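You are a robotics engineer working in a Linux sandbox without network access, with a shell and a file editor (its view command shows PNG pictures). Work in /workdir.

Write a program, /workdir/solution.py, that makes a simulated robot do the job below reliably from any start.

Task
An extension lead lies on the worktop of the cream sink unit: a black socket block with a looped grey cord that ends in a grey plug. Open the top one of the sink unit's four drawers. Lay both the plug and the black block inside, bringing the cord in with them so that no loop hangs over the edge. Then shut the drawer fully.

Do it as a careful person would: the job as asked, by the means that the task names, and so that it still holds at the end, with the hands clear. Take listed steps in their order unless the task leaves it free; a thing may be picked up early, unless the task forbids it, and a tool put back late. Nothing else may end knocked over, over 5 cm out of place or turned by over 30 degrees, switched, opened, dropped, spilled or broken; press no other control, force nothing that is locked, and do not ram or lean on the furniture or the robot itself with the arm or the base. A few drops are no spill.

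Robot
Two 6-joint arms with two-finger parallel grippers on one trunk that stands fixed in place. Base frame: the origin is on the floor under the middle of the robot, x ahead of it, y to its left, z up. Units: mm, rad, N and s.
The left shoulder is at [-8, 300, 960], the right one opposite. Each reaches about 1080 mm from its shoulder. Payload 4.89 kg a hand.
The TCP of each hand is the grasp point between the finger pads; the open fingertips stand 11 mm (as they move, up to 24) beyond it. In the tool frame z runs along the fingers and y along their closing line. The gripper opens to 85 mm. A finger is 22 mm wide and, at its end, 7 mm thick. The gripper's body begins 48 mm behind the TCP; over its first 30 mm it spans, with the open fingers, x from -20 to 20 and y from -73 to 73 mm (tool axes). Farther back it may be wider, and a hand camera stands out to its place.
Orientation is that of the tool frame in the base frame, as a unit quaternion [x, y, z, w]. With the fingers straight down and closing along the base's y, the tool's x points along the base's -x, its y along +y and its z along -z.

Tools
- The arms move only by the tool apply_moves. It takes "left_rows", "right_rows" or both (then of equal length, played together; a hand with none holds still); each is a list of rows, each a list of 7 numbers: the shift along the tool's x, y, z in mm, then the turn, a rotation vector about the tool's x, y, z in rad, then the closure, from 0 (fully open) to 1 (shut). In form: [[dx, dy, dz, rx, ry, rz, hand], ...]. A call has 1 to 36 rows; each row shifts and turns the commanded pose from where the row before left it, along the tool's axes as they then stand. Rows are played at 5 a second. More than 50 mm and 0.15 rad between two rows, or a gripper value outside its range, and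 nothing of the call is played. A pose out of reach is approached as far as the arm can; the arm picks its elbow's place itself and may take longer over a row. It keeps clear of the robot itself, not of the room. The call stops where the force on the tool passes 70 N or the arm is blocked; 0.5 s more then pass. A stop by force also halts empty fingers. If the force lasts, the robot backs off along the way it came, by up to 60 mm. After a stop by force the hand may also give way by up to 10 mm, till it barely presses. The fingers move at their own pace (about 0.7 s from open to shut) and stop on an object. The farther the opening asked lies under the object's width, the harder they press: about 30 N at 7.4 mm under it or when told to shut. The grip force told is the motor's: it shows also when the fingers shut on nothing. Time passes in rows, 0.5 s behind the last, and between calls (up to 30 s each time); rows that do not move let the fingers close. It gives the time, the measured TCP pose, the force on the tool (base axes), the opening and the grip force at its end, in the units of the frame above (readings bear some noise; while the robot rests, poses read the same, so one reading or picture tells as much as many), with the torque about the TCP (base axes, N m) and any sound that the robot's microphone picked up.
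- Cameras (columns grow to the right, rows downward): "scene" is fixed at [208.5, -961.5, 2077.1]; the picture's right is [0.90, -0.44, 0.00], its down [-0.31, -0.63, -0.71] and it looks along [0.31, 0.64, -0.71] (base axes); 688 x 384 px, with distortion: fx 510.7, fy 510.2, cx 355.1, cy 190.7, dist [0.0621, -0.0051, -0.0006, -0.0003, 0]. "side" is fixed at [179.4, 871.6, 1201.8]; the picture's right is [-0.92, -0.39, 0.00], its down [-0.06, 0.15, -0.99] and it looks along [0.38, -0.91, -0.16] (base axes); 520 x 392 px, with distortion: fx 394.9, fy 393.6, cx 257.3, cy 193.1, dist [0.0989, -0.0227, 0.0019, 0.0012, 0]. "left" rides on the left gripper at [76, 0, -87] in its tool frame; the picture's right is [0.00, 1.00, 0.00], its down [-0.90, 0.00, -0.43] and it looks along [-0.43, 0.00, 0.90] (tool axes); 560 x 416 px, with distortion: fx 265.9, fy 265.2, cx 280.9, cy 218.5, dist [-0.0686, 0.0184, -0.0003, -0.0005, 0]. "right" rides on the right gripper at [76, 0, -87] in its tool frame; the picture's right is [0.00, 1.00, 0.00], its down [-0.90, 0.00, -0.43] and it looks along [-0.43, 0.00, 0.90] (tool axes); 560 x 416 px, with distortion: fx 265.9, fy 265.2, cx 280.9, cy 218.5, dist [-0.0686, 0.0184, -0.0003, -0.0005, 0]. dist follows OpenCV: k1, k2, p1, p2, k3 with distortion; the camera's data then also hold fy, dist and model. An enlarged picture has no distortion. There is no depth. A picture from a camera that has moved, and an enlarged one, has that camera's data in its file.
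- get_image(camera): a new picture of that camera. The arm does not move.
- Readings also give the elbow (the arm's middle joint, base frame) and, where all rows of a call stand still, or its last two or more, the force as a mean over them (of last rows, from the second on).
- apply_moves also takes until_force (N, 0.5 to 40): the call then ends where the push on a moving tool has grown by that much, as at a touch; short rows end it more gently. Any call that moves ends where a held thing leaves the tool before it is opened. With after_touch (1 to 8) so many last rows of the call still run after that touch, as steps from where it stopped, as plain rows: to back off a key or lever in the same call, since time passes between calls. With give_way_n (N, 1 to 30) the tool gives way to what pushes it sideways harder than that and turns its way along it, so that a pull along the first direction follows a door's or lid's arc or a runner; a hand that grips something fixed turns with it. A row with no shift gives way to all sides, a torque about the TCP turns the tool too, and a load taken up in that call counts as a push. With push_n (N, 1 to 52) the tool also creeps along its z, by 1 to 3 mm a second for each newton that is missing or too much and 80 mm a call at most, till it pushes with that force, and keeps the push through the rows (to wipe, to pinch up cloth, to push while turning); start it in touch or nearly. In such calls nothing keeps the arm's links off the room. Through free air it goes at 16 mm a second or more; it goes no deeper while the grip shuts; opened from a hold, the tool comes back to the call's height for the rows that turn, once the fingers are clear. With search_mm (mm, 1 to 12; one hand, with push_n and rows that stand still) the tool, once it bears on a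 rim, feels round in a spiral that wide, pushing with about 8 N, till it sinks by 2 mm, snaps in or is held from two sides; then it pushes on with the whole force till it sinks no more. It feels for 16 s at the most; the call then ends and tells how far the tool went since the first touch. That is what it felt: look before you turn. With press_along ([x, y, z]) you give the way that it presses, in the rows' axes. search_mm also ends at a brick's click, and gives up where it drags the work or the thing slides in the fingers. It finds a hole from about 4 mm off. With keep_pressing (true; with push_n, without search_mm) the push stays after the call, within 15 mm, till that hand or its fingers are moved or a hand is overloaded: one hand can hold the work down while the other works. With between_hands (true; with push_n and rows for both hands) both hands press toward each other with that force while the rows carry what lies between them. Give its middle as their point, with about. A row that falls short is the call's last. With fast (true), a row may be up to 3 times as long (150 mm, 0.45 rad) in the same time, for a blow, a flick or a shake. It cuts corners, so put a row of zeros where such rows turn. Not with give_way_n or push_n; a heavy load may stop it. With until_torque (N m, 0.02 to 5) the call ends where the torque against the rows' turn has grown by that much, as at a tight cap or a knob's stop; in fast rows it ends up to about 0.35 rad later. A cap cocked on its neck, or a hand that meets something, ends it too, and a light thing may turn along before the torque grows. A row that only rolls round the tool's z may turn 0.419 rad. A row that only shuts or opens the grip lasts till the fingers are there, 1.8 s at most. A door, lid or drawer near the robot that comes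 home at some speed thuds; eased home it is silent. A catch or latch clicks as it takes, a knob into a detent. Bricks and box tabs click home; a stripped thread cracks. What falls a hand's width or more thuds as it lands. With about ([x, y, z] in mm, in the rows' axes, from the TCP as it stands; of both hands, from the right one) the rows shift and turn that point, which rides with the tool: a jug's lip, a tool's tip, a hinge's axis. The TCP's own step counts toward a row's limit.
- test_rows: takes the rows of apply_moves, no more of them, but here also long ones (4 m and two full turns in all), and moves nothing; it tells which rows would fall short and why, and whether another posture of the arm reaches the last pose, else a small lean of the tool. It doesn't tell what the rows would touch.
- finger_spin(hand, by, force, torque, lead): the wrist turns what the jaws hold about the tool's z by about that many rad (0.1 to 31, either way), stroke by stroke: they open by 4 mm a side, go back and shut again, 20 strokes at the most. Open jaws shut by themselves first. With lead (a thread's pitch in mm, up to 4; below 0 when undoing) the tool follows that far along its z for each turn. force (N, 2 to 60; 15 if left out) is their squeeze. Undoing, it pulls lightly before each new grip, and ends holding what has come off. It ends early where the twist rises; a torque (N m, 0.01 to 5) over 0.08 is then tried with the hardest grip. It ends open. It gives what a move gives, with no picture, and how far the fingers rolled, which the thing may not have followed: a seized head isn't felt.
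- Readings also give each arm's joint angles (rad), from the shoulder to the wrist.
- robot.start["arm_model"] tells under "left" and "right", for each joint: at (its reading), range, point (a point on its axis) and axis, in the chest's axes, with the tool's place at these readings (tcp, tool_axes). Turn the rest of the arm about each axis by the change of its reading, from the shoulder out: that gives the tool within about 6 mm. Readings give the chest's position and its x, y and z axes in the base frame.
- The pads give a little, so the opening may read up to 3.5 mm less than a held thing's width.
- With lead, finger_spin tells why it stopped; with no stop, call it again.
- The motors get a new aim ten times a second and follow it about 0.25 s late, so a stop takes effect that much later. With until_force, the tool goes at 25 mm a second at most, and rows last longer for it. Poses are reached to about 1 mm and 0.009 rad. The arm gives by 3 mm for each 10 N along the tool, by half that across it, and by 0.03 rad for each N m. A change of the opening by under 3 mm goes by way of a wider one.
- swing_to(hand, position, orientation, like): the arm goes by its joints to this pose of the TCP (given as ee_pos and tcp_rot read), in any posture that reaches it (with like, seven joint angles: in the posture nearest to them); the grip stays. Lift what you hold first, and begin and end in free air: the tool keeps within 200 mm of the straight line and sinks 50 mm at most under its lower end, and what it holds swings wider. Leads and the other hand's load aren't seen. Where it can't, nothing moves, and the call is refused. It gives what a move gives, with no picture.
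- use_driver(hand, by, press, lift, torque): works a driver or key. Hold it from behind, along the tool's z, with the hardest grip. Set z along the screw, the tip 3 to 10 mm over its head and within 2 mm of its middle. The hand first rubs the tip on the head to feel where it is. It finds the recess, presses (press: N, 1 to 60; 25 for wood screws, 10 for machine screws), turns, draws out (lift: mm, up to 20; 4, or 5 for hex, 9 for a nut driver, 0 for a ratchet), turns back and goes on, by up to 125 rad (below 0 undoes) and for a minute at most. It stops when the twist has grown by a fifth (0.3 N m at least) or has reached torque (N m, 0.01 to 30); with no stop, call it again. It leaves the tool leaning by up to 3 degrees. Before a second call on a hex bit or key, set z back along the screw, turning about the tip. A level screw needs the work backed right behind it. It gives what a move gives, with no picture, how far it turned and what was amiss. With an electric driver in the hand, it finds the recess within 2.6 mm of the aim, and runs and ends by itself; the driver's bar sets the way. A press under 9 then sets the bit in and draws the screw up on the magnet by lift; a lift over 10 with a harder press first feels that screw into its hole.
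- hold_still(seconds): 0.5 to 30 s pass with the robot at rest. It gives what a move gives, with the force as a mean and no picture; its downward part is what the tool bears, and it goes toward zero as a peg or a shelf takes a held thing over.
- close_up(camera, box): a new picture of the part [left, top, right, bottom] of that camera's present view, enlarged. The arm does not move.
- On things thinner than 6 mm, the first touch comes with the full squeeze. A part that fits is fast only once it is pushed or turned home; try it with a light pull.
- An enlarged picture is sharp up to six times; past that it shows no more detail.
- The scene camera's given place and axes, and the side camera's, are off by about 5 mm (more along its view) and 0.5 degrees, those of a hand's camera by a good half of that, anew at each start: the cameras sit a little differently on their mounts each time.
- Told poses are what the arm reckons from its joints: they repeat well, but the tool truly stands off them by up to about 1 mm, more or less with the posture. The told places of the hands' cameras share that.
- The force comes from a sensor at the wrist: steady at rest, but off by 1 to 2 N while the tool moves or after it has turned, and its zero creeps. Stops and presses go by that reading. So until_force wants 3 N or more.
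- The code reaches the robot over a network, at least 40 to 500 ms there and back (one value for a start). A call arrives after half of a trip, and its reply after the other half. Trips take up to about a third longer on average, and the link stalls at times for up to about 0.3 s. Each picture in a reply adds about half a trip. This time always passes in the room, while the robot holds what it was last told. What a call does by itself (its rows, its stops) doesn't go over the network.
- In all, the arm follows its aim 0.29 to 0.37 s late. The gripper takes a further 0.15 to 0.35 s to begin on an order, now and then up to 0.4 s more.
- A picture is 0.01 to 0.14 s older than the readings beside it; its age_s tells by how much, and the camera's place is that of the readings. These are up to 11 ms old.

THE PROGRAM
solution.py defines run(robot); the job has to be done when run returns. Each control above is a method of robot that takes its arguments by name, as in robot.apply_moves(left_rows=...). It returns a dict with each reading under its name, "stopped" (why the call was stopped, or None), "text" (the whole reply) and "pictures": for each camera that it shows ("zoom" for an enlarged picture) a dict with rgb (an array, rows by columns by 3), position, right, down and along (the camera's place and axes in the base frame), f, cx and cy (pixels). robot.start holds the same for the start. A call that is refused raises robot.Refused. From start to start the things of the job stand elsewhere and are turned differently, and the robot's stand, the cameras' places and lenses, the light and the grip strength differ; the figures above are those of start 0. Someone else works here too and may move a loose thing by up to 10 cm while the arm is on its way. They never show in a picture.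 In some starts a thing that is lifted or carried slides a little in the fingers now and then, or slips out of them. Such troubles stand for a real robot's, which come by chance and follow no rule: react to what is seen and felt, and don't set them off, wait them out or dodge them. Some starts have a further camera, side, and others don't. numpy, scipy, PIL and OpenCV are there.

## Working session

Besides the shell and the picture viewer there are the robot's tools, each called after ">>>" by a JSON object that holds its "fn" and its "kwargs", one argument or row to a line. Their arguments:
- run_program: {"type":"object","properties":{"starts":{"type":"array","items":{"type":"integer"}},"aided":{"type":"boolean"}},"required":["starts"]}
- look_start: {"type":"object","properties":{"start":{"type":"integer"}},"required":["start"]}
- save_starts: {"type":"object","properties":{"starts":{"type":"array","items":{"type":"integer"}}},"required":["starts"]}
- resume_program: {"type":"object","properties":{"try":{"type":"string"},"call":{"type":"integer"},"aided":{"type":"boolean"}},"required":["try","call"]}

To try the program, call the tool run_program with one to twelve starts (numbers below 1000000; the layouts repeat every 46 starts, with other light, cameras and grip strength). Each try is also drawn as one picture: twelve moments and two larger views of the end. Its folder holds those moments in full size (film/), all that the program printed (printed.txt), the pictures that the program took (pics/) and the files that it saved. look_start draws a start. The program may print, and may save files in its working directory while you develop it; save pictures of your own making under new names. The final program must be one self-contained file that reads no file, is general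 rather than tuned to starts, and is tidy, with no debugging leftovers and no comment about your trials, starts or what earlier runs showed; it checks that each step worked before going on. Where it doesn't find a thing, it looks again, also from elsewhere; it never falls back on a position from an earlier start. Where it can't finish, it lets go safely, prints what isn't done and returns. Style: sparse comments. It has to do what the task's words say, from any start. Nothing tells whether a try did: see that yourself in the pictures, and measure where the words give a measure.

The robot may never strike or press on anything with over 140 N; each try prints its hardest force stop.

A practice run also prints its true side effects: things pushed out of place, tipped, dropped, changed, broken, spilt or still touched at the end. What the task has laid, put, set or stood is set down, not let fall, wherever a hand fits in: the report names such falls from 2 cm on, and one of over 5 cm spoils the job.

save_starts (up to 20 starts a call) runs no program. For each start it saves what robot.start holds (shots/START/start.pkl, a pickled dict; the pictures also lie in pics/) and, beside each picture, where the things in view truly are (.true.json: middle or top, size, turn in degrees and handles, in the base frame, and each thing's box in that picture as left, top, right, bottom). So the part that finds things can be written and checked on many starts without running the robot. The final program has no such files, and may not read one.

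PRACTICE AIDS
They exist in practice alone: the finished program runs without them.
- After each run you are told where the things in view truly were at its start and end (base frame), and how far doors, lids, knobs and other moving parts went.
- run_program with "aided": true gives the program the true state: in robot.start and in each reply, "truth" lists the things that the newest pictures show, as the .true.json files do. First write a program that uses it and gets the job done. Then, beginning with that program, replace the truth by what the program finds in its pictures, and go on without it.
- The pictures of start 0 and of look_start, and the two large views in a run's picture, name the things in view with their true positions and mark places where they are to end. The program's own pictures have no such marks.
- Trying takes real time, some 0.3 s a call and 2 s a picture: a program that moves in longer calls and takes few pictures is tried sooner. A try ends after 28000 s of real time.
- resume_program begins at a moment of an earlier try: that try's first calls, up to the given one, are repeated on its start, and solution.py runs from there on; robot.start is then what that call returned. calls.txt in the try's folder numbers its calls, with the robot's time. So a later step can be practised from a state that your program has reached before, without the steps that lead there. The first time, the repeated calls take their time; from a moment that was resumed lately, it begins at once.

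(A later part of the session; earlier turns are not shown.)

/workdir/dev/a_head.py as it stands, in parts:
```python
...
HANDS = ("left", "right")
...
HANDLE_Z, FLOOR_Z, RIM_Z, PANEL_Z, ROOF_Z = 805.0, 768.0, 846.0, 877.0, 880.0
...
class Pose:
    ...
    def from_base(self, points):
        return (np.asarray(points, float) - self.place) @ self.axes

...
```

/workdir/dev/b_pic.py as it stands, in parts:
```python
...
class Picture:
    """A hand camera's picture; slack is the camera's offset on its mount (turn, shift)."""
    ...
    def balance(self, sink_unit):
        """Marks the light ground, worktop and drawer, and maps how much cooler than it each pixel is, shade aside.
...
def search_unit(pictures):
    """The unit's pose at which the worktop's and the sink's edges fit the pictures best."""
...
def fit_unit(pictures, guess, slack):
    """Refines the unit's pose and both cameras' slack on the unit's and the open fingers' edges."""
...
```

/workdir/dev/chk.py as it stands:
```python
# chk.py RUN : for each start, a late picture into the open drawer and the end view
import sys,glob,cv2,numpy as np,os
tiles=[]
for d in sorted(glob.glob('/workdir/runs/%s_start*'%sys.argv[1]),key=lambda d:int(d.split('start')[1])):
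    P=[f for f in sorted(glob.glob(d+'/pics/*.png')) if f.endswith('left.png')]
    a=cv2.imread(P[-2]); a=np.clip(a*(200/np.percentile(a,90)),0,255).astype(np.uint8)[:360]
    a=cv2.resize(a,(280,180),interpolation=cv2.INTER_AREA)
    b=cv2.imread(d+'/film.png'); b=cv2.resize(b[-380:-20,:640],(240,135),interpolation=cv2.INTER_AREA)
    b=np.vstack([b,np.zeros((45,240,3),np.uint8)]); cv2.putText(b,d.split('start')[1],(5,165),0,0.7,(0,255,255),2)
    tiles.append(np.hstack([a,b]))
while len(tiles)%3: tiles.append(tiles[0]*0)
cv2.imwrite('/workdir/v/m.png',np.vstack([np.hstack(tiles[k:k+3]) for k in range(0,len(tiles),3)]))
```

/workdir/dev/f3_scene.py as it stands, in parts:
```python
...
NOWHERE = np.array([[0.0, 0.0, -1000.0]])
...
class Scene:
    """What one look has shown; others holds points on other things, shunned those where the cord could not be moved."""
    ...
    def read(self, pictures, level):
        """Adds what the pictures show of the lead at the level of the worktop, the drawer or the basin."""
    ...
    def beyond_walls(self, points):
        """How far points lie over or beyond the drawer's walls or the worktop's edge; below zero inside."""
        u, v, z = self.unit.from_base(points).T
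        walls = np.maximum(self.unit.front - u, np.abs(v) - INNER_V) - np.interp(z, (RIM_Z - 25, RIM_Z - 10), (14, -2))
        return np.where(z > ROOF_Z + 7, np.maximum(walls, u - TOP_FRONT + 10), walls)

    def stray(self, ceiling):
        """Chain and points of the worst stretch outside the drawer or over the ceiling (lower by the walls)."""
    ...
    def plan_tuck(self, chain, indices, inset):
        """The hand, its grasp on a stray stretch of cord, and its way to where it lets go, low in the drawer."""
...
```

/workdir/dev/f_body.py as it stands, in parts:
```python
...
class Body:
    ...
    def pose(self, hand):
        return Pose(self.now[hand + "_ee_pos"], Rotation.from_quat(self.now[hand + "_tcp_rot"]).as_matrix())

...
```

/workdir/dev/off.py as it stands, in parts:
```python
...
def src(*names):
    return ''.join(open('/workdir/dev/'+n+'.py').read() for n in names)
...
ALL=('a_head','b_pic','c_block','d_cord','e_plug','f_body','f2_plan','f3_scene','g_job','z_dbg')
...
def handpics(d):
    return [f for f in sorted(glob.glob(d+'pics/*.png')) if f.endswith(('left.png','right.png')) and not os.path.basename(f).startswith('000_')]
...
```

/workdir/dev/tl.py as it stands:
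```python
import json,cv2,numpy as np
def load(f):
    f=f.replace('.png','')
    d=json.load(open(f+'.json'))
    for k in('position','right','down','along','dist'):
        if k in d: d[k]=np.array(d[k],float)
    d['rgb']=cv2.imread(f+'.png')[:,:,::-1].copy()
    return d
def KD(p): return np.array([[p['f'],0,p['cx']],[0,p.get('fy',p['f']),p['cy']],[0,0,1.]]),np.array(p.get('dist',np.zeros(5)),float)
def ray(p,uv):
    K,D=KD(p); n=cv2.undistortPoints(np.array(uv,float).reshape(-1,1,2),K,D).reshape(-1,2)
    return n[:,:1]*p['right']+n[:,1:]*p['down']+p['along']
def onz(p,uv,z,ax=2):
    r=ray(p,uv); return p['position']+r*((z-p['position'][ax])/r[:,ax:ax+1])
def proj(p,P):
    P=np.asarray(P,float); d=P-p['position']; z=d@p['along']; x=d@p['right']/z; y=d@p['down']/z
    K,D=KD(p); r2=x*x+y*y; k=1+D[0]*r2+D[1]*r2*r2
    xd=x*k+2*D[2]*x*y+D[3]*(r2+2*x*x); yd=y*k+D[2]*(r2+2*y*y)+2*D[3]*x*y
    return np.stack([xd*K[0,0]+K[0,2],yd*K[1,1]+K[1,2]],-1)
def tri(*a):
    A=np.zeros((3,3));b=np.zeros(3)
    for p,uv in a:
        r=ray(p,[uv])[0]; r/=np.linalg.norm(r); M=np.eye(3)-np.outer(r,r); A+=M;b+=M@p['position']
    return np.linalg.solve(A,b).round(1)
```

View /workdir/v/m.png

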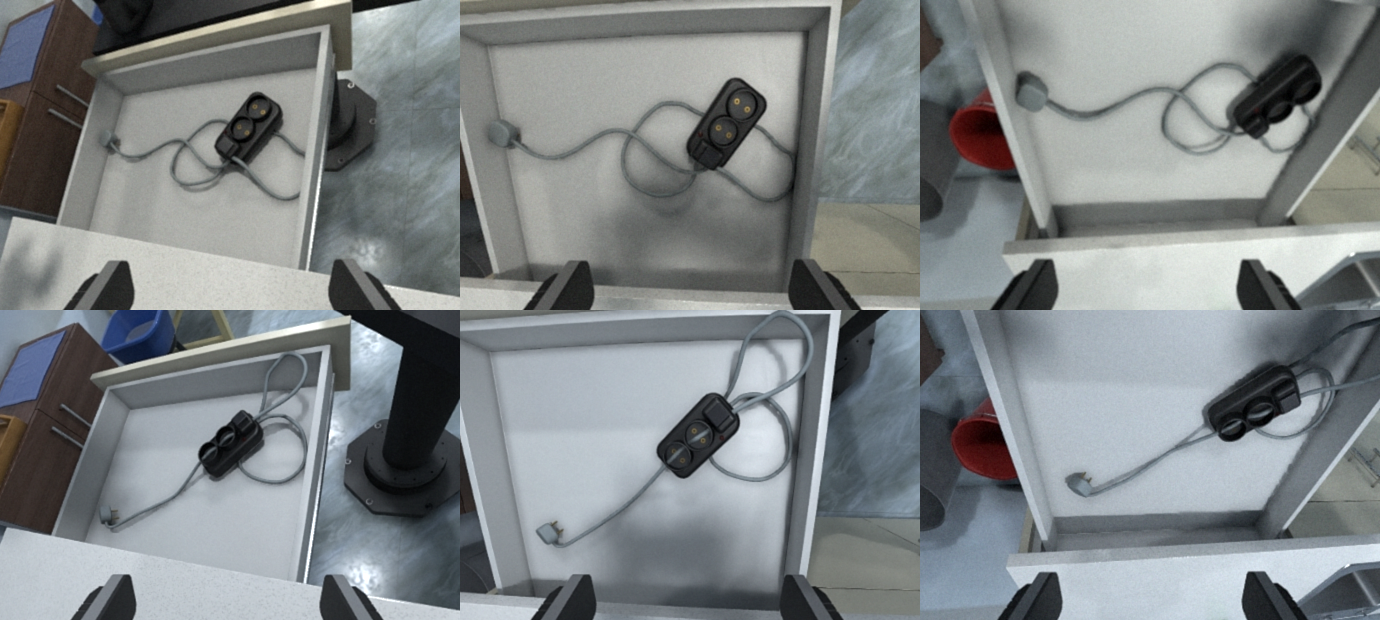

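```bash
cd /workdir/dev && cat > t45.py <<'EOF'
# t45.py RUN start travel : re-read the last look of a run without a log
from off import *
exec(src(*ALL[:-1]))
def note(*a,**k): pass
np.set_printoptions(precision=0,suppress=True,linewidth=200)
d='/workdir/runs/%s_start%s/'%(sys.argv[1],sys.argv[2]); F=handpics(d)
def load(fs,slack): return [Picture(tl.load(f),h,slack[h]) for f in fs for h in ['left' if f.endswith('left.png') else 'right']]
Z={h:np.zeros(6) for h in HANDS}; P=load(F[:8],Z); U=search_unit(P[:2]); U,slack,share=fit_unit(P[:2],U,Z); U,slack,share=fit_unit(P,U,slack)
U.travel=float(sys.argv[3]); P=load(F[-6:],slack)
for p in P: p.balance(U)
S=Scene(U,cKDTree(NOWHERE),NOWHERE); S.read(P,FLOOR_Z); c=np.vstack(S.chains); b=S.beyond_walls(c)
print(U.pose,U.front,len(c)*8); print(np.c_[U.from_base(c),b][(b>-25)&(c[:,2]>820)].tolist().__len__(), np.c_[U.from_base(c),b][(b>-25)&(c[:,2]>820)].ravel())
s=S.stray(ROOF_Z-8); print(s and U.from_base(s[0][s[1]]).ravel()); r=s and S.plan_tuck(*s,110)
print(r and (r[0],U.from_base(r[1].pose.place),U.from_base(r[2][-1].place)))
EOF
python3 t45.py 023 142 463
```

```text
[790. 101.  45.] -393.0 1024
18 [-389.  220.  840.   -2. -389.  216.  844.   -2. -389.  209.  846.   -2. -390.  201.  847.   -1. -390.  194.  848.   -1. -388.  187.  847.   -3. -386.  180.  844.   -5. -383.  174.  840.   -8. -380.
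  168.  835.  -12. -376.  163.  831.  -20. -335.  232.  845.  -23. -342.  233.  848.  -22. -350.  234.  850.  -21. -357.  232.  852.  -23. -371.  226.  853.  -20. -377.  221.  854.  -14. -382.  215.
  853.   -9. -385.  210.  853.   -6.]
[-377.  221.  854. -371.  226.  853. -382.  215.  853. -385.  210.  853.]
('left', array([-377.,  221.,  878.]), array([-253.,  180.,  804.]))
```

>>> {"fn": "run_program", "kwargs": {
  "starts": [150,151,152,153,154,155,156,157,158,159,160,161]
}}

```text
start 150: the program ran to its end; ended at 139 s after 63 calls; force stops 0; side effects: none; picture: runs/024_start150/film.png
truly, at the start (base frame, mm): top sink unit drawer middle [824.0, -139.0, 787.0], slid to 0.0 (shut 0.0, open 475.0); extension plug middle [707.0, -256.0, 931.0], turned 3.0 degrees; extension block middle [736.0, 258.0, 935.0], turned 73.0 degrees; extension block switch middle [749.0, 302.0, 961.0], turned to -10.0 degrees (shut -10.0, open 10.0); extension lead middle [833.0, 101.0, 917.0]
truly, at the end (base frame, mm): top sink unit drawer middle [824.0, -139.0, 787.0], slid to -0.0 (shut 0.0, open 475.0); extension plug middle [756.0, -311.0, 788.0], turned -29.0 degrees; extension block middle [751.0, -1.0, 790.0], turned 94.0 degrees
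truly, parts that move: top sink unit drawer slides from 0 (shut) to 475 (open) mm: 0 at the start, 0 to 343.9 on the way, -0 at the end; extension block switch turns from -10 (shut) to 10 (open) degrees: -10 at the start, -10 to -10 on the way, -10 at the end; second sink unit drawer slides from 0 (shut) to 475 (open) mm: 0 at the start, 0 to 0 on the way, 0 at the end; third sink unit drawer slides from 0 (shut) to 475 (open) mm: 0 at the start, 0 to 0 on the way, 0 at the end; soap pump slides from 0 (shut) to 13 (open) mm: -0 at the start, -0 to -0 on the way, -0 at the end

start 151: the program ran to its end; ended at 157 s after 64 calls; force stops 0; side effects: none; picture: runs/024_start151/film.png
truly, at the start (base frame, mm): top sink unit drawer middle [925.0, -39.0, 787.0], slid to 0.0 (shut 0.0, open 475.0); extension plug middle [1057.0, -113.0, 931.0], turned -4.0 degrees; extension block middle [788.0, 119.0, 933.0], turned -24.0 degrees; extension block switch middle [830.0, 100.0, 959.0], turned to -10.0 degrees (shut -10.0, open 10.0)
truly, at the end (base frame, mm): top sink unit drawer middle [925.0, -39.0, 787.0], slid to 0.0 (shut 0.0, open 475.0); extension plug middle [1027.0, -191.0, 790.0], turned -18.0 degrees; extension block middle [861.0, 97.0, 790.0], turned -43.0 degrees
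truly, parts that move: top sink unit drawer slides from 0 (shut) to 475 (open) mm: 0 at the start, 0 to 463.1 on the way, 0 at the end; extension block switch turns from -10 (shut) to 10 (open) degrees: -10 at the start, -10 to -10 on the way, -10 at the end; second sink unit drawer slides from 0 (shut) to 475 (open) mm: 0 at the start, 0 to 0 on the way, 0 at the end; third sink unit drawer slides from 0 (shut) to 475 (open) mm: 0 at the start, 0 to 0 on the way, 0 at the end; soap pump slides from 0 (shut) to 13 (open) mm: -0 at the start, -0 to -0 on the way, -0 at the end

start 152: the program ran to its end; ended at 150 s after 63 calls; force stops 0; side effects: none; picture: runs/024_start152/film.png
truly, at the start (base frame, mm): top sink unit drawer middle [975.0, 11.0, 787.0], slid to 0.0 (shut 0.0, open 475.0); extension plug middle [1043.0, -245.0, 931.0], turned 147.0 degrees; extension block middle [897.0, 96.0, 933.0], turned -41.0 degrees
truly, at the end (base frame, mm): top sink unit drawer middle [975.0, 11.0, 787.0], slid to -0.0 (shut 0.0, open 475.0); extension plug middle [885.0, -150.0, 788.0], turned 106.0 degrees; extension block middle [914.0, 147.0, 790.0], turned -62.0 degrees
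truly, parts that move: top sink unit drawer slides from 0 (shut) to 475 (open) mm: 0 at the start, 0 to 461.4 on the way, -0 at the end; extension block switch turns from -10 (shut) to 10 (open) degrees: -10 at the start, -10 to -10 on the way, -10 at the end; second sink unit drawer slides from 0 (shut) to 475 (open) mm: 0 at the start, 0 to 0 on the way, 0 at the end; third sink unit drawer slides from 0 (shut) to 475 (open) mm: 0 at the start, 0 to 0 on the way, 0 at the end; soap pump slides from 0 (shut) to 13 (open) mm: -0 at the start, -0 to -0 on the way, -0 at the end

start 153: the program ran to its end; ended at 267 s after 92 calls; force stops 0; side effects: none; picture: runs/024_start153/film.png
truly, at the start (base frame, mm): top sink unit drawer middle [824.0, -139.0, 787.0], slid to 0.0 (shut 0.0, open 475.0); extension plug middle [901.0, -157.0, 930.0], turned 111.0 degrees; extension block middle [737.0, 106.0, 933.0], turned -38.0 degrees; extension block switch middle [773.0, 77.0, 959.0], turned to -10.0 degrees (shut -10.0, open 10.0); extension lead middle [872.0, 21.0, 944.0]
truly, at the end (base frame, mm): top sink unit drawer middle [824.0, -139.0, 787.0], slid to 0.0 (shut 0.0, open 475.0); extension plug middle [886.0, -281.0, 784.0], turned 128.0 degrees; extension block middle [744.0, -3.0, 790.0], turned -57.0 degrees
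truly, parts that move: top sink unit drawer slides from 0 (shut) to 475 (open) mm: 0 at the start, 0 to 343.4 on the way, 0 at the end; extension block switch turns from -10 (shut) to 10 (open) degrees: -10 at the start, -10 to -10 on the way, -10 at the end; second sink unit drawer slides from 0 (shut) to 475 (open) mm: 0 at the start, 0 to 0 on the way, 0 at the end; third sink unit drawer slides from 0 (shut) to 475 (open) mm: 0 at the start, 0 to 0 on the way, 0 at the end; soap pump slides from 0 (shut) to 13 (open) mm: -0 at the start, -0 to -0 on the way, -0 at the end

start 154: the program ran to its end; ended at 156 s after 62 calls; force stops 0; side effects: none; picture: runs/024_start154/film.png
truly, at the start (base frame, mm): top sink unit drawer middle [925.0, -39.0, 787.0], slid to 0.0 (shut 0.0, open 475.0); extension plug middle [994.0, -21.0, 932.0], turned 15.0 degrees; extension block middle [973.0, 233.0, 938.0], turned 13.0 degrees
truly, at the end (base frame, mm): top sink unit drawer middle [925.0, -39.0, 787.0], slid to 0.0 (shut 0.0, open 475.0); extension plug middle [848.0, -200.0, 789.0], turned 5.0 degrees; extension block middle [857.0, 49.0, 796.0], turned 9.0 degrees
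truly, parts that move: top sink unit drawer slides from 0 (shut) to 475 (open) mm: 0 at the start, 0 to 460.4 on the way, 0 at the end; soap pump slides from 0 (shut) to 13 (open) mm: -0 at the start, -0 to 0.2 on the way, -0 at the end; second sink unit drawer slides from 0 (shut) to 475 (open) mm: 0 at the start, 0 to 0 on the way, 0 at the end; third sink unit drawer slides from 0 (shut) to 475 (open) mm: 0 at the start, 0 to 0 on the way, 0 at the end; extension block switch turns from -10 (shut) to 10 (open) degrees: -10 at the start, -10 to -10 on the way, -10 at the end

start 155: the program ran to its end; ended at 179 s after 64 calls; force stops 0; side effects: none; picture: runs/024_start155/film.png
truly, at the start (base frame, mm): top sink unit drawer middle [925.0, -39.0, 787.0], slid to 0.0 (shut 0.0, open 475.0); extension plug middle [918.0, -169.0, 931.0], turned 111.0 degrees; extension block middle [680.0, 327.0, 942.0], turned -72.0 degrees; extension block switch middle [679.0, 278.0, 922.0], turned to -9.6 degrees (shut -10.0, open 10.0)
truly, at the end (base frame, mm): top sink unit drawer middle [925.0, -39.0, 787.0], slid to 0.0 (shut 0.0, open 475.0); extension plug middle [834.0, -216.0, 789.0], turned 61.0 degrees; extension block middle [857.0, 96.0, 800.0], turned -91.0 degrees
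truly, parts that move: top sink unit drawer slides from 0 (shut) to 475 (open) mm: 0 at the start, 0 to 461.1 on the way, 0 at the end; extension block switch turns from -10 (shut) to 10 (open) degrees: -9.6 at the start, -9.6 to -9.5 on the way, -9.5 at the end; second sink unit drawer slides from 0 (shut) to 475 (open) mm: 0 at the start, 0 to 0 on the way, 0 at the end; third sink unit drawer slides from 0 (shut) to 475 (open) mm: 0 at the start, 0 to 0 on the way, 0 at the end; soap pump slides from 0 (shut) to 13 (open) mm: -0 at the start, -0 to -0 on the way, -0 at the end

start 156: the program ran to its end; ended at 150 s after 62 calls; force stops 0; side effects: none; picture: runs/024_start156/film.png
truly, at the start (base frame, mm): top sink unit drawer middle [924.0, -139.0, 787.0], slid to 0.0 (shut 0.0, open 475.0); extension plug middle [982.0, -157.0, 931.0], turned 119.0 degrees; extension block middle [906.0, 82.0, 938.0], turned 112.0 degrees
truly, at the end (base frame, mm): top sink unit drawer middle [924.0, -139.0, 787.0], slid to 0.0 (shut 0.0, open 475.0); extension plug middle [930.0, -319.0, 789.0], turned 112.0 degrees; extension block middle [879.0, -66.0, 796.0], turned 103.0 degrees
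truly, parts that move: top sink unit drawer slides from 0 (shut) to 475 (open) mm: 0 at the start, 0 to 443.5 on the way, 0 at the end; extension block switch turns from -10 (shut) to 10 (open) degrees: -10 at the start, -10 to -10 on the way, -10 at the end; second sink unit drawer slides from 0 (shut) to 475 (open) mm: 0 at the start, 0 to 0 on the way, 0 at the end; third sink unit drawer slides from 0 (shut) to 475 (open) mm: 0 at the start, 0 to 0 on the way, 0 at the end; soap pump slides from 0 (shut) to 13 (open) mm: -0 at the start, -0 to -0 on the way, -0 at the end

start 157: the program ran to its end; ended at 172 s after 64 calls; force stops 0; side effects: none; picture: runs/024_start157/film.png
truly, at the start (base frame, mm): top sink unit drawer middle [1024.0, -139.0, 787.0], slid to 0.0 (shut 0.0, open 475.0); extension plug middle [1085.0, -251.0, 927.0], turned 75.0 degrees; extension block middle [1037.0, 338.0, 946.0], turned -171.0 degrees
truly, at the end (base frame, mm): top sink unit drawer middle [1024.0, -139.0, 787.0], slid to 0.0 (shut 0.0, open 475.0); extension plug middle [932.0, -301.0, 784.0], turned 25.0 degrees; extension block middle [1003.0, 24.0, 801.0], turned -175.0 degrees
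truly, parts that move: top sink unit drawer slides from 0 (shut) to 475 (open) mm: 0 at the start, 0 to 462.2 on the way, 0 at the end; second sink unit drawer slides from 0 (shut) to 475 (open) mm: 0 at the start, 0 to 0 on the way, 0 at the end; third sink unit drawer slides from 0 (shut) to 475 (open) mm: 0 at the start, 0 to 0 on the way, 0 at the end; extension block switch turns from -10 (shut) to 10 (open) degrees: -10 at the start, -10 to -10 on the way, -10 at the end; tap spout turns from 0 (shut) to 60 (open) degrees: 0 at the start, 0 to 0 on the way, 0 at the end; soap pump slides from 0 (shut) to 13 (open) mm: -0 at the start, -0 to -0 on the way, -0 at the end; tap lever turns from 0 (shut) to 40 (open) degrees: -0 at the start, -0 to -0 on the way, -0 at the end

start 158: the program ran to its end; ended at 188 s after 82 calls; force stops 0; side effects: none; picture: runs/024_start158/film.png
truly, at the start (base frame, mm): top sink unit drawer middle [925.0, -139.0, 787.0], slid to 0.0 (shut 0.0, open 475.0); extension plug middle [1062.0, -372.0, 930.0], turned -82.0 degrees; extension block middle [967.0, 18.0, 938.0], turned 6.0 degrees
truly, at the end (base frame, mm): top sink unit drawer middle [925.0, -139.0, 787.0], slid to 0.0 (shut 0.0, open 475.0); extension plug middle [1165.0, -333.0, 788.0], turned -63.0 degrees; extension block middle [920.0, -104.0, 796.0], turned 56.0 degrees
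truly, parts that move: top sink unit drawer slides from 0 (shut) to 475 (open) mm: 0 at the start, 0 to 440.4 on the way, 0 at the end; extension block switch turns from -10 (shut) to 10 (open) degrees: -10 at the start, -10 to -10 on the way, -10 at the end; second sink unit drawer slides from 0 (shut) to 475 (open) mm: 0 at the start, 0 to 0 on the way, 0 at the end; third sink unit drawer slides from 0 (shut) to 475 (open) mm: 0 at the start, 0 to 0 on the way, 0 at the end; soap pump slides from 0 (shut) to 13 (open) mm: -0 at the start, -0 to -0 on the way, -0 at the end

start 159: the program ran to its end; ended at 191 s after 90 calls; force stops 0; side effects: none; picture: runs/024_start159/film.png
truly, at the start (base frame, mm): top sink unit drawer middle [1025.0, 61.0, 787.0], slid to 0.0 (shut 0.0, open 475.0); extension plug middle [813.0, -249.0, 928.0], turned 23.0 degrees; extension block middle [818.0, 192.0, 933.0], turned 43.0 degrees
truly, at the end (base frame, mm): top sink unit drawer middle [1025.0, 61.0, 787.0], slid to -0.0 (shut 0.0, open 475.0); extension plug middle [955.0, -109.0, 786.0], turned 3.0 degrees; extension block middle [964.0, 196.0, 790.0], turned 51.0 degrees
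truly, parts that move: top sink unit drawer slides from 0 (shut) to 475 (open) mm: 0 at the start, 0 to 464.9 on the way, -0 at the end; extension block switch turns from -10 (shut) to 10 (open) degrees: -10 at the start, -10 to -10 on the way, -10 at the end; second sink unit drawer slides from 0 (shut) to 475 (open) mm: 0 at the start, 0 to 0 on the way, 0 at the end; third sink unit drawer slides from 0 (shut) to 475 (open) mm: 0 at the start, 0 to 0 on the way, 0 at the end; soap pump slides from 0 (shut) to 13 (open) mm: -0 at the start, -0 to -0 on the way, -0 at the end

start 160: the program ran to its end; ended at 207 s after 82 calls; force stops 0; side effects: none; picture: runs/024_start160/film.png
truly, at the start (base frame, mm): top sink unit drawer middle [975.0, -89.0, 787.0], slid to 0.0 (shut 0.0, open 475.0); extension plug middle [803.0, -95.0, 933.0], turned -29.0 degrees; extension block middle [944.0, 164.0, 941.0], turned 114.0 degrees; extension block switch middle [923.0, 205.0, 967.0], turned to -10.0 degrees (shut -10.0, open 10.0)
truly, at the end (base frame, mm): top sink unit drawer middle [975.0, -89.0, 787.0], slid to 0.0 (shut 0.0, open 475.0); extension plug middle [820.0, -301.0, 790.0], turned -70.0 degrees; extension block middle [1033.0, -117.0, 799.0], turned 113.0 degrees
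truly, parts that move: top sink unit drawer slides from 0 (shut) to 475 (open) mm: 0 at the start, 0 to 460.4 on the way, 0 at the end; extension block switch turns from -10 (shut) to 10 (open) degrees: -10 at the start, -10 to -10 on the way, -10 at the end; second sink unit drawer slides from 0 (shut) to 475 (open) mm: 0 at the start, 0 to 0 on the way, 0 at the end; third sink unit drawer slides from 0 (shut) to 475 (open) mm: 0 at the start, 0 to 0 on the way, 0 at the end; soap pump slides from 0 (shut) to 13 (open) mm: -0 at the start, -0 to -0 on the way, -0 at the end

start 161: the program ran to its end; ended at 284 s after 118 calls; force stops 0; side effects: none; picture: runs/024_start161/film.png
truly, at the start (base frame, mm): top sink unit drawer middle [875.0, -289.0, 787.0], slid to 0.0 (shut 0.0, open 475.0); extension plug middle [962.0, -437.0, 931.0], turned -64.0 degrees; extension block middle [742.0, -191.0, 933.0], turned 33.0 degrees
truly, at the end (base frame, mm): top sink unit drawer middle [875.0, -289.0, 787.0], slid to 0.0 (shut 0.0, open 475.0); extension plug middle [731.0, -414.0, 787.0], turned -103.0 degrees; extension block middle [792.0, -82.0, 790.0], turned -17.0 degrees
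truly, parts that move: top sink unit drawer slides from 0 (shut) to 475 (open) mm: 0 at the start, 0 to 309.2 on the way, 0 at the end; extension block switch turns from -10 (shut) to 10 (open) degrees: -10 at the start, -10 to -10 on the way, -10 at the end; second sink unit drawer slides from 0 (shut) to 475 (open) mm: 0 at the start, 0 to 0 on the way, 0 at the end; third sink unit drawer slides from 0 (shut) to 475 (open) mm: 0 at the start, 0 to 0 on the way, 0 at the end; soap pump slides from 0 (shut) to 13 (open) mm: -0 at the start, -0 to -0 on the way, -0 at the end
```

```bash
cd /workdir && cat runs/024_start*/printed.txt; cmp solution.py dev/final_v1.py && echo same; python3 dev/chk.py 024
```

```text
same
```

View /workdir/v/m.png

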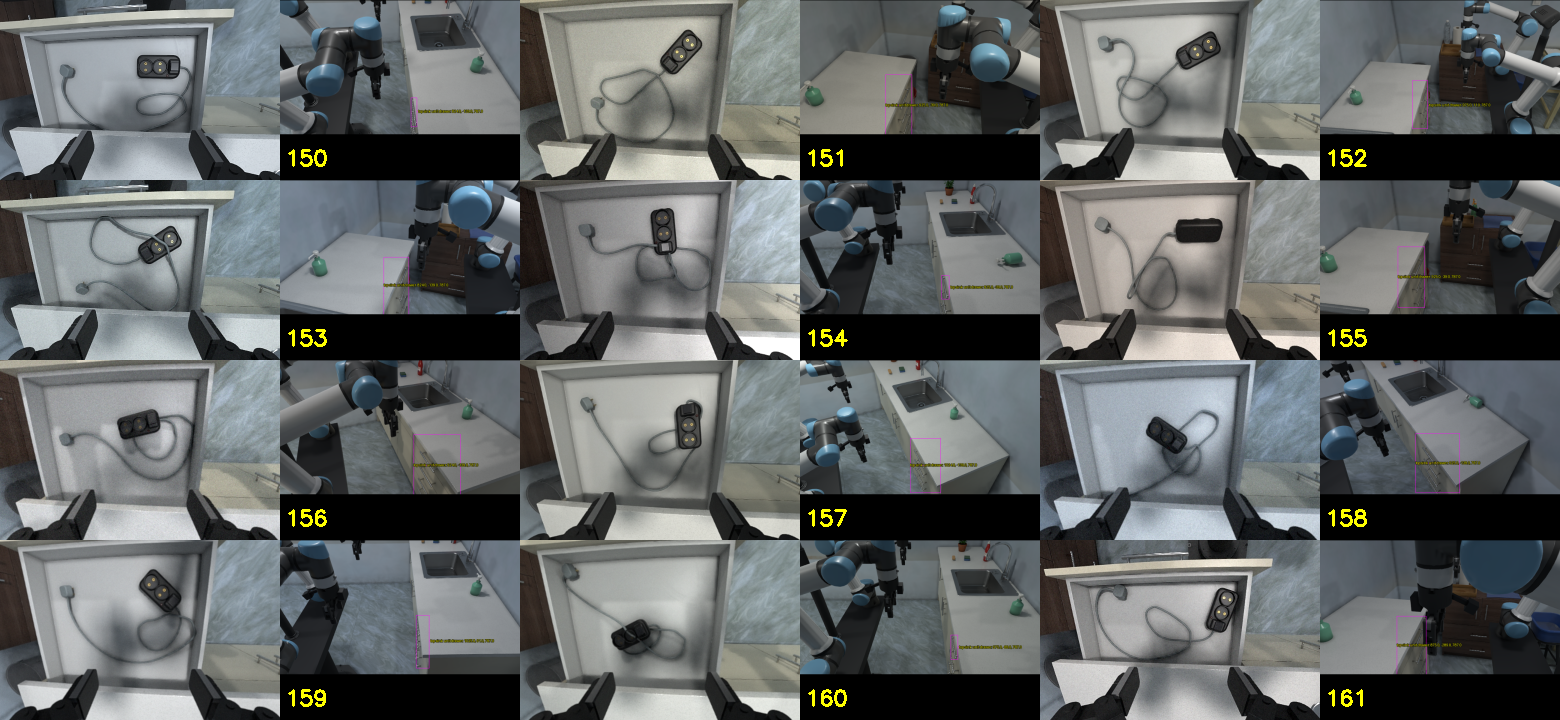

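```bash
cd /workdir && python3 - <<'EOF'
import cv2,numpy as np
ims=[cv2.imread('runs/024_start%d/film.png'%i) for i in (154,158)]
cv2.imwrite('v/m.png',np.vstack([im[:600] for im in ims]))
EOF
```

```text
(no output)
```

View /workdir/v/m.png

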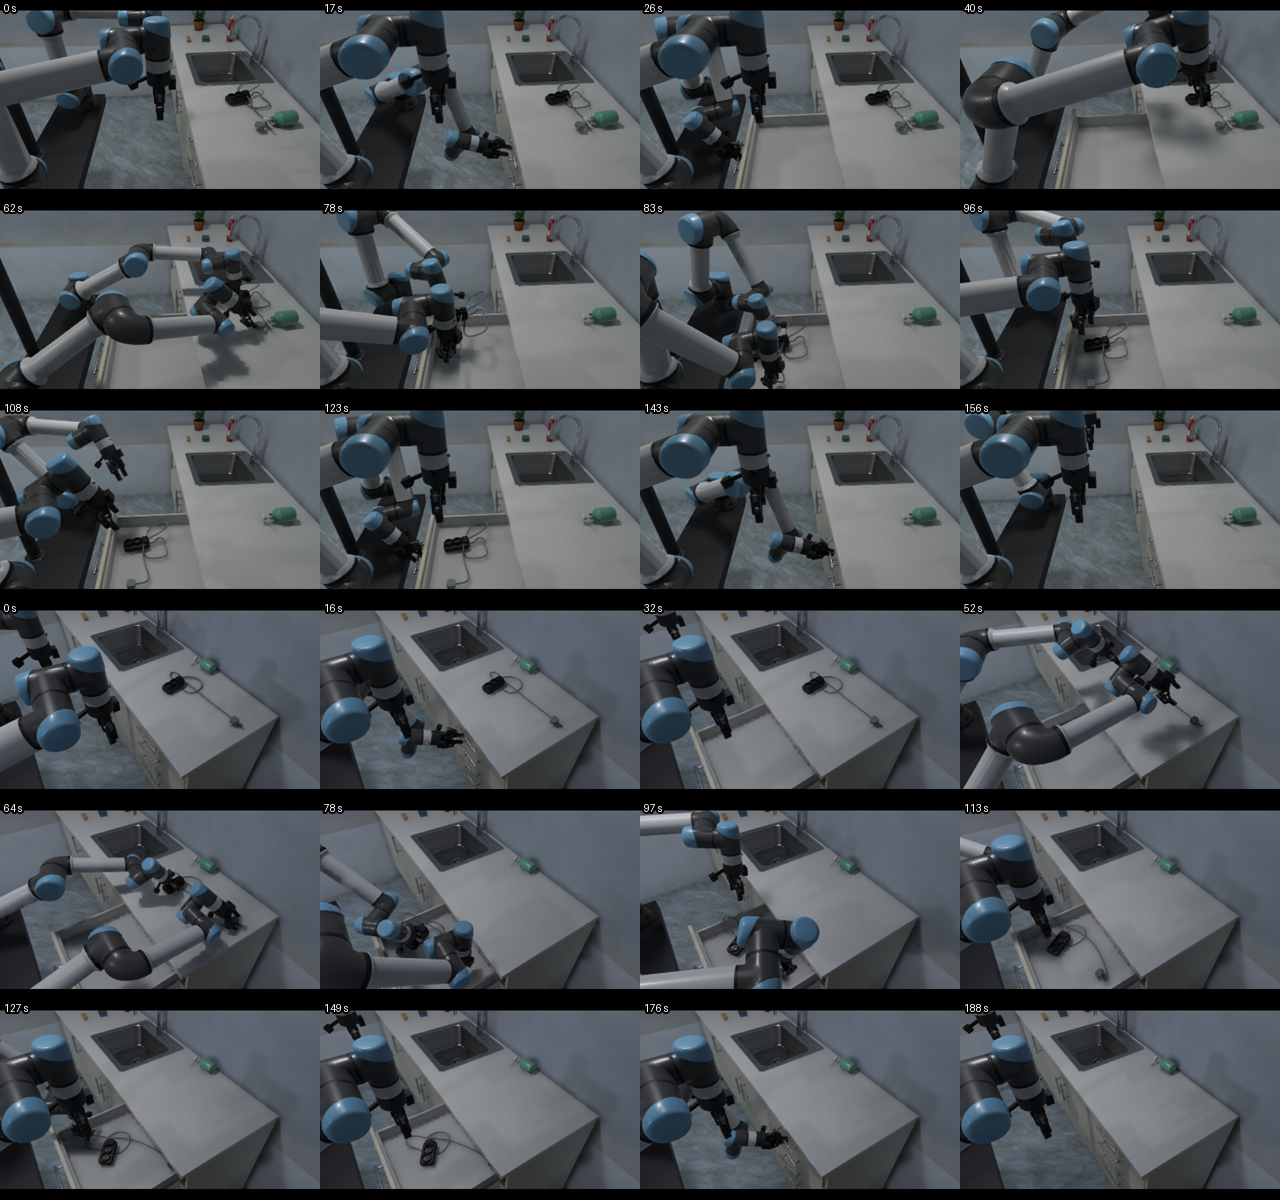

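>>> {"fn": "run_program", "kwargs": {
  "starts": [162,163,164,165,166,167,168,169,170,171,172,173]
}}

```text
start 162: the program ran to its end; ended at 161 s after 61 calls; force stops 0; side effects: none; picture: runs/025_start162/film.png
truly, at the start (base frame, mm): top sink unit drawer middle [1035.0, 202.0, 787.0], slid to 0.0 (shut 0.0, open 475.0); extension plug middle [881.0, 100.0, 940.0], turned 83.0 degrees; extension block middle [857.0, 302.0, 939.0], turned -46.0 degrees; extension lead middle [811.0, 285.0, 947.0]
truly, at the end (base frame, mm): top sink unit drawer middle [1035.0, 202.0, 787.0], slid to -0.0 (shut 0.0, open 475.0); extension plug middle [1181.0, 128.0, 797.0], turned 111.0 degrees; extension block middle [1067.0, 295.0, 796.0], turned -18.0 degrees
truly, parts that move: top sink unit drawer slides from 0 (shut) to 475 (open) mm: 0 at the start, 0 to 461.8 on the way, -0 at the end; extension block switch turns from -10 (shut) to 10 (open) degrees: -8.1 at the start, -8.1 to -6.4 on the way, -6.4 at the end; second sink unit drawer slides from 0 (shut) to 475 (open) mm: 0 at the start, 0 to 0 on the way, 0 at the end; third sink unit drawer slides from 0 (shut) to 475 (open) mm: 0 at the start, 0 to 0 on the way, 0 at the end; soap pump slides from 0 (shut) to 13 (open) mm: -0 at the start, -0 to -0 on the way, -0 at the end

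start 163: the program ran to its end; ended at 146 s after 61 calls; force stops 0; side effects: none; picture: runs/025_start163/film.png
truly, at the start (base frame, mm): top sink unit drawer middle [975.0, 11.0, 787.0], slid to 0.0 (shut 0.0, open 475.0); extension plug middle [941.0, -120.0, 930.0], turned -89.0 degrees; extension block middle [854.0, 53.0, 933.0], turned 106.0 degrees; extension block switch middle [841.0, 97.0, 959.0], turned to -10.0 degrees (shut -10.0, open 10.0)
truly, at the end (base frame, mm): top sink unit drawer middle [975.0, 11.0, 787.0], slid to -0.0 (shut 0.0, open 475.0); extension plug middle [909.0, -158.0, 788.0], turned -114.0 degrees; extension block middle [882.0, 40.0, 790.0], turned 90.0 degrees
truly, parts that move: top sink unit drawer slides from 0 (shut) to 475 (open) mm: 0 at the start, 0 to 462.4 on the way, -0 at the end; extension block switch turns from -10 (shut) to 10 (open) degrees: -10 at the start, -10 to -10 on the way, -10 at the end; second sink unit drawer slides from 0 (shut) to 475 (open) mm: 0 at the start, 0 to 0 on the way, 0 at the end; third sink unit drawer slides from 0 (shut) to 475 (open) mm: 0 at the start, 0 to 0 on the way, 0 at the end; soap pump slides from 0 (shut) to 13 (open) mm: -0 at the start, -0 to -0 on the way, -0 at the end

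start 164: the program ran to its end; ended at 157 s after 64 calls; force stops 0; side effects: none; picture: runs/025_start164/film.png
truly, at the start (base frame, mm): top sink unit drawer middle [925.0, -39.0, 787.0], slid to 0.0 (shut 0.0, open 475.0); extension plug middle [1039.0, -90.0, 931.0], turned -61.0 degrees; extension block middle [848.0, 296.0, 935.0], turned 27.0 degrees; extension block switch middle [888.0, 317.0, 963.0], turned to -10.0 degrees (shut -10.0, open 10.0)
truly, at the end (base frame, mm): top sink unit drawer middle [925.0, -39.0, 787.0], slid to 0.0 (shut 0.0, open 475.0); extension plug middle [925.0, -199.0, 788.0], turned -82.0 degrees; extension block middle [871.0, 127.0, 798.0], turned 15.0 degrees
truly, parts that move: top sink unit drawer slides from 0 (shut) to 475 (open) mm: 0 at the start, 0 to 461.1 on the way, 0 at the end; extension block switch turns from -10 (shut) to 10 (open) degrees: -10 at the start, -10 to -10 on the way, -10 at the end; second sink unit drawer slides from 0 (shut) to 475 (open) mm: 0 at the start, 0 to 0 on the way, 0 at the end; third sink unit drawer slides from 0 (shut) to 475 (open) mm: 0 at the start, 0 to 0 on the way, 0 at the end; soap pump slides from 0 (shut) to 13 (open) mm: -0 at the start, -0 to -0 on the way, -0 at the end

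start 165: the program ran to its end; ended at 153 s after 63 calls; force stops 0; side effects: none; picture: runs/025_start165/film.png
truly, at the start (base frame, mm): top sink unit drawer middle [825.0, -39.0, 787.0], slid to 0.0 (shut 0.0, open 475.0); extension plug middle [879.0, -235.0, 930.0], turned 109.0 degrees; extension block middle [737.0, 60.0, 939.0], turned 165.0 degrees; extension block switch middle [690.0, 70.0, 962.0], turned to -10.0 degrees (shut -10.0, open 10.0); extension lead middle [804.0, 77.0, 918.0]
truly, at the end (base frame, mm): top sink unit drawer middle [825.0, -39.0, 787.0], slid to -0.0 (shut 0.0, open 475.0); extension plug middle [749.0, -225.0, 787.0], turned 75.0 degrees; extension block middle [784.0, 82.0, 798.0], turned 134.0 degrees
truly, parts that move: top sink unit drawer slides from 0 (shut) to 475 (open) mm: 0 at the start, 0 to 362.7 on the way, -0 at the end; extension block switch turns from -10 (shut) to 10 (open) degrees: -10 at the start, -10 to -10 on the way, -10 at the end; second sink unit drawer slides from 0 (shut) to 475 (open) mm: 0 at the start, 0 to 0 on the way, 0 at the end; third sink unit drawer slides from 0 (shut) to 475 (open) mm: 0 at the start, 0 to 0 on the way, 0 at the end; soap pump slides from 0 (shut) to 13 (open) mm: -0 at the start, -0 to -0 on the way, -0 at the end

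start 166: the program ran to its end; ended at 177 s after 64 calls; force stops 0; side effects: none; picture: runs/025_start166/film.png
truly, at the start (base frame, mm): top sink unit drawer middle [825.0, 61.0, 787.0], slid to 0.0 (shut 0.0, open 475.0); extension plug middle [744.0, -145.0, 930.0], turned 18.0 degrees; extension block middle [900.0, 86.0, 940.0], turned 11.0 degrees
truly, at the end (base frame, mm): top sink unit drawer middle [825.0, 61.0, 787.0], slid to 0.0 (shut 0.0, open 475.0); extension plug middle [728.0, -136.0, 788.0], turned 36.0 degrees; extension block middle [806.0, 135.0, 797.0], turned 34.0 degrees
truly, parts that move: top sink unit drawer slides from 0 (shut) to 475 (open) mm: 0 at the start, 0 to 363.1 on the way, 0 at the end; second sink unit drawer slides from 0 (shut) to 475 (open) mm: 0 at the start, 0 to 0 on the way, 0 at the end; extension block switch turns from -10 (shut) to 10 (open) degrees: -8.8 at the start, -8.8 to -6.4 on the way, -6.4 at the end; third sink unit drawer slides from 0 (shut) to 475 (open) mm: 0 at the start, 0 to 0 on the way, 0 at the end; soap pump slides from 0 (shut) to 13 (open) mm: -0 at the start, -0 to -0 on the way, -0 at the end

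start 167: the program ran to its end; ended at 168 s after 64 calls; force stops 0; side effects: none; picture: runs/025_start167/film.png
truly, at the start (base frame, mm): top sink unit drawer middle [875.0, -89.0, 787.0], slid to 0.0 (shut 0.0, open 475.0); extension plug middle [789.0, -51.0, 930.0], turned -108.0 degrees; extension block middle [878.0, 175.0, 943.0], turned 4.0 degrees
truly, at the end (base frame, mm): top sink unit drawer middle [875.0, -89.0, 787.0], slid to -0.0 (shut 0.0, open 475.0); extension plug middle [835.0, -241.0, 788.0], turned -79.0 degrees; extension block middle [839.0, 0.0, 802.0], turned 26.0 degrees
truly, parts that move: top sink unit drawer slides from 0 (shut) to 475 (open) mm: 0 at the start, 0 to 413.9 on the way, -0 at the end; second sink unit drawer slides from 0 (shut) to 475 (open) mm: 0 at the start, 0 to 0 on the way, 0 at the end; extension block switch turns from -10 (shut) to 10 (open) degrees: -10 at the start, -10 to -10 on the way, -10 at the end; third sink unit drawer slides from 0 (shut) to 475 (open) mm: 0 at the start, 0 to 0 on the way, 0 at the end; soap pump slides from 0 (shut) to 13 (open) mm: -0 at the start, -0 to -0 on the way, -0 at the end

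start 168: the program ran to its end; ended at 164 s after 63 calls; force stops 0; side effects: none; picture: runs/025_start168/film.png
truly, at the start (base frame, mm): top sink unit drawer middle [975.0, 111.0, 787.0], slid to 0.0 (shut 0.0, open 475.0); extension plug middle [935.0, -186.0, 926.0], turned 55.0 degrees; extension block middle [896.0, 342.0, 955.0], turned 158.0 degrees
truly, at the end (base frame, mm): top sink unit drawer middle [975.0, 111.0, 787.0], slid to -0.0 (shut 0.0, open 475.0); extension plug middle [912.0, -67.0, 785.0], turned 41.0 degrees; extension block middle [888.0, 234.0, 797.0], turned 162.0 degrees
truly, parts that move: top sink unit drawer slides from 0 (shut) to 475 (open) mm: 0 at the start, 0 to 460 on the way, -0 at the end; extension block switch turns from -10 (shut) to 10 (open) degrees: -10 at the start, -10 to -10 on the way, -10 at the end; second sink unit drawer slides from 0 (shut) to 475 (open) mm: 0 at the start, 0 to 0 on the way, 0 at the end; third sink unit drawer slides from 0 (shut) to 475 (open) mm: 0 at the start, 0 to 0 on the way, 0 at the end; soap pump slides from 0 (shut) to 13 (open) mm: -0 at the start, -0 to -0 on the way, -0 at the end

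start 169: the program ran to its end; ended at 178 s after 62 calls; force stops 0; side effects: none; picture: runs/025_start169/film.png
truly, at the start (base frame, mm): top sink unit drawer middle [975.0, -89.0, 787.0], slid to 0.0 (shut 0.0, open 475.0); extension plug middle [1053.0, -213.0, 930.0], turned -100.0 degrees; extension block middle [881.0, 152.0, 933.0], turned 86.0 degrees
truly, at the end (base frame, mm): top sink unit drawer middle [975.0, -89.0, 787.0], slid to 0.0 (shut 0.0, open 475.0); extension plug middle [921.0, -274.0, 788.0], turned -130.0 degrees; extension block middle [899.0, 46.0, 790.0], turned 79.0 degrees
truly, parts that move: top sink unit drawer slides from 0 (shut) to 475 (open) mm: 0 at the start, 0 to 461.7 on the way, 0 at the end; extension block switch turns from -10 (shut) to 10 (open) degrees: -10 at the start, -10 to -10 on the way, -10 at the end; second sink unit drawer slides from 0 (shut) to 475 (open) mm: 0 at the start, 0 to 0 on the way, 0 at the end; third sink unit drawer slides from 0 (shut) to 475 (open) mm: 0 at the start, 0 to 0 on the way, 0 at the end; soap pump slides from 0 (shut) to 13 (open) mm: -0 at the start, -0 to -0 on the way, -0 at the end

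start 170: the program ran to its end; ended at 162 s after 63 calls; force stops 0; side effects: none; picture: runs/025_start170/film.png
truly, at the start (base frame, mm): top sink unit drawer middle [925.0, 61.0, 787.0], slid to 0.0 (shut 0.0, open 475.0); extension plug middle [864.0, -181.0, 927.0], turned 51.0 degrees; extension block middle [842.0, 388.0, 937.0], turned 26.0 degrees
truly, at the end (base frame, mm): top sink unit drawer middle [925.0, 61.0, 787.0], slid to -0.0 (shut 0.0, open 475.0); extension plug middle [913.0, -165.0, 785.0], turned 15.0 degrees; extension block middle [873.0, 206.0, 795.0], turned 45.0 degrees
truly, parts that move: top sink unit drawer slides from 0 (shut) to 475 (open) mm: 0 at the start, 0 to 463.3 on the way, -0 at the end; second sink unit drawer slides from 0 (shut) to 475 (open) mm: 0 at the start, 0 to 0 on the way, 0 at the end; extension block switch turns from -10 (shut) to 10 (open) degrees: -10 at the start, -10 to -10 on the way, -10 at the end; third sink unit drawer slides from 0 (shut) to 475 (open) mm: 0 at the start, 0 to 0 on the way, 0 at the end; soap pump slides from 0 (shut) to 13 (open) mm: -0 at the start, -0 to -0 on the way, -0 at the end

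start 171: the program ran to its end; ended at 181 s after 68 calls; force stops 0; side effects: none; picture: runs/025_start171/film.png
truly, at the start (base frame, mm): top sink unit drawer middle [1024.0, -139.0, 787.0], slid to 0.0 (shut 0.0, open 475.0); extension plug middle [855.0, -260.0, 927.0], turned 72.0 degrees; extension block middle [876.0, 126.0, 950.0], turned -104.0 degrees
truly, at the end (base frame, mm): top sink unit drawer middle [1024.0, -139.0, 787.0], slid to 0.0 (shut 0.0, open 475.0); extension plug middle [1099.0, -361.0, 784.0], turned 98.0 degrees; extension block middle [954.0, 11.0, 811.0], turned -78.0 degrees
truly, parts that move: top sink unit drawer slides from 0 (shut) to 475 (open) mm: 0 at the start, 0 to 462.9 on the way, 0 at the end; extension block switch turns from -10 (shut) to 10 (open) degrees: -10 at the start, -10 to -10 on the way, -10 at the end; second sink unit drawer slides from 0 (shut) to 475 (open) mm: 0 at the start, 0 to 0 on the way, 0 at the end; third sink unit drawer slides from 0 (shut) to 475 (open) mm: 0 at the start, 0 to 0 on the way, 0 at the end; soap pump slides from 0 (shut) to 13 (open) mm: -0 at the start, -0 to -0 on the way, -0 at the end

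start 172: the program ran to its end; ended at 151 s after 63 calls; force stops 0; side effects: none; picture: runs/025_start172/film.png
truly, at the start (base frame, mm): top sink unit drawer middle [825.0, 61.0, 787.0], slid to 0.0 (shut 0.0, open 475.0); extension plug middle [865.0, -133.0, 931.0], turned -100.0 degrees; extension block middle [836.0, 188.0, 937.0], turned 6.0 degrees; extension block switch middle [880.0, 193.0, 966.0], turned to -10.0 degrees (shut -10.0, open 10.0)
truly, at the end (base frame, mm): top sink unit drawer middle [825.0, 61.0, 787.0], slid to -0.0 (shut 0.0, open 475.0); extension plug middle [741.0, -119.0, 789.0], turned -125.0 degrees; extension block middle [789.0, 182.0, 794.0], turned -8.0 degrees
truly, parts that move: top sink unit drawer slides from 0 (shut) to 475 (open) mm: 0 at the start, 0 to 358.2 on the way, -0 at the end; extension block switch turns from -10 (shut) to 10 (open) degrees: -10 at the start, -10 to -10 on the way, -10 at the end; second sink unit drawer slides from 0 (shut) to 475 (open) mm: 0 at the start, 0 to 0 on the way, 0 at the end; third sink unit drawer slides from 0 (shut) to 475 (open) mm: 0 at the start, 0 to 0 on the way, 0 at the end; soap pump slides from 0 (shut) to 13 (open) mm: 0 at the start, 0 to 0 on the way, 0 at the end

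start 173: the program ran to its end; ended at 199 s after 83 calls; force stops 0; side effects: none; picture: runs/025_start173/film.png
truly, at the start (base frame, mm): top sink unit drawer middle [1025.0, 61.0, 787.0], slid to 0.0 (shut 0.0, open 475.0); extension plug middle [1044.0, -224.0, 931.0], turned -1.0 degrees; extension block middle [905.0, 205.0, 933.0], turned 56.0 degrees
truly, at the end (base frame, mm): top sink unit drawer middle [1025.0, 61.0, 787.0], slid to 0.0 (shut 0.0, open 475.0); extension plug middle [1131.0, -95.0, 784.0], turned -94.0 degrees; extension block middle [964.0, 196.0, 790.0], turned 58.0 degrees
truly, parts that move: top sink unit drawer slides from 0 (shut) to 475 (open) mm: 0 at the start, 0 to 463.2 on the way, 0 at the end; extension block switch turns from -10 (shut) to 10 (open) degrees: -10 at the start, -10 to -10 on the way, -10 at the end; second sink unit drawer slides from 0 (shut) to 475 (open) mm: 0 at the start, 0 to 0 on the way, 0 at the end; third sink unit drawer slides from 0 (shut) to 475 (open) mm: 0 at the start, 0 to 0 on the way, 0 at the end; soap pump slides from 0 (shut) to 13 (open) mm: -0 at the start, -0 to -0 on the way, -0 at the end
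```

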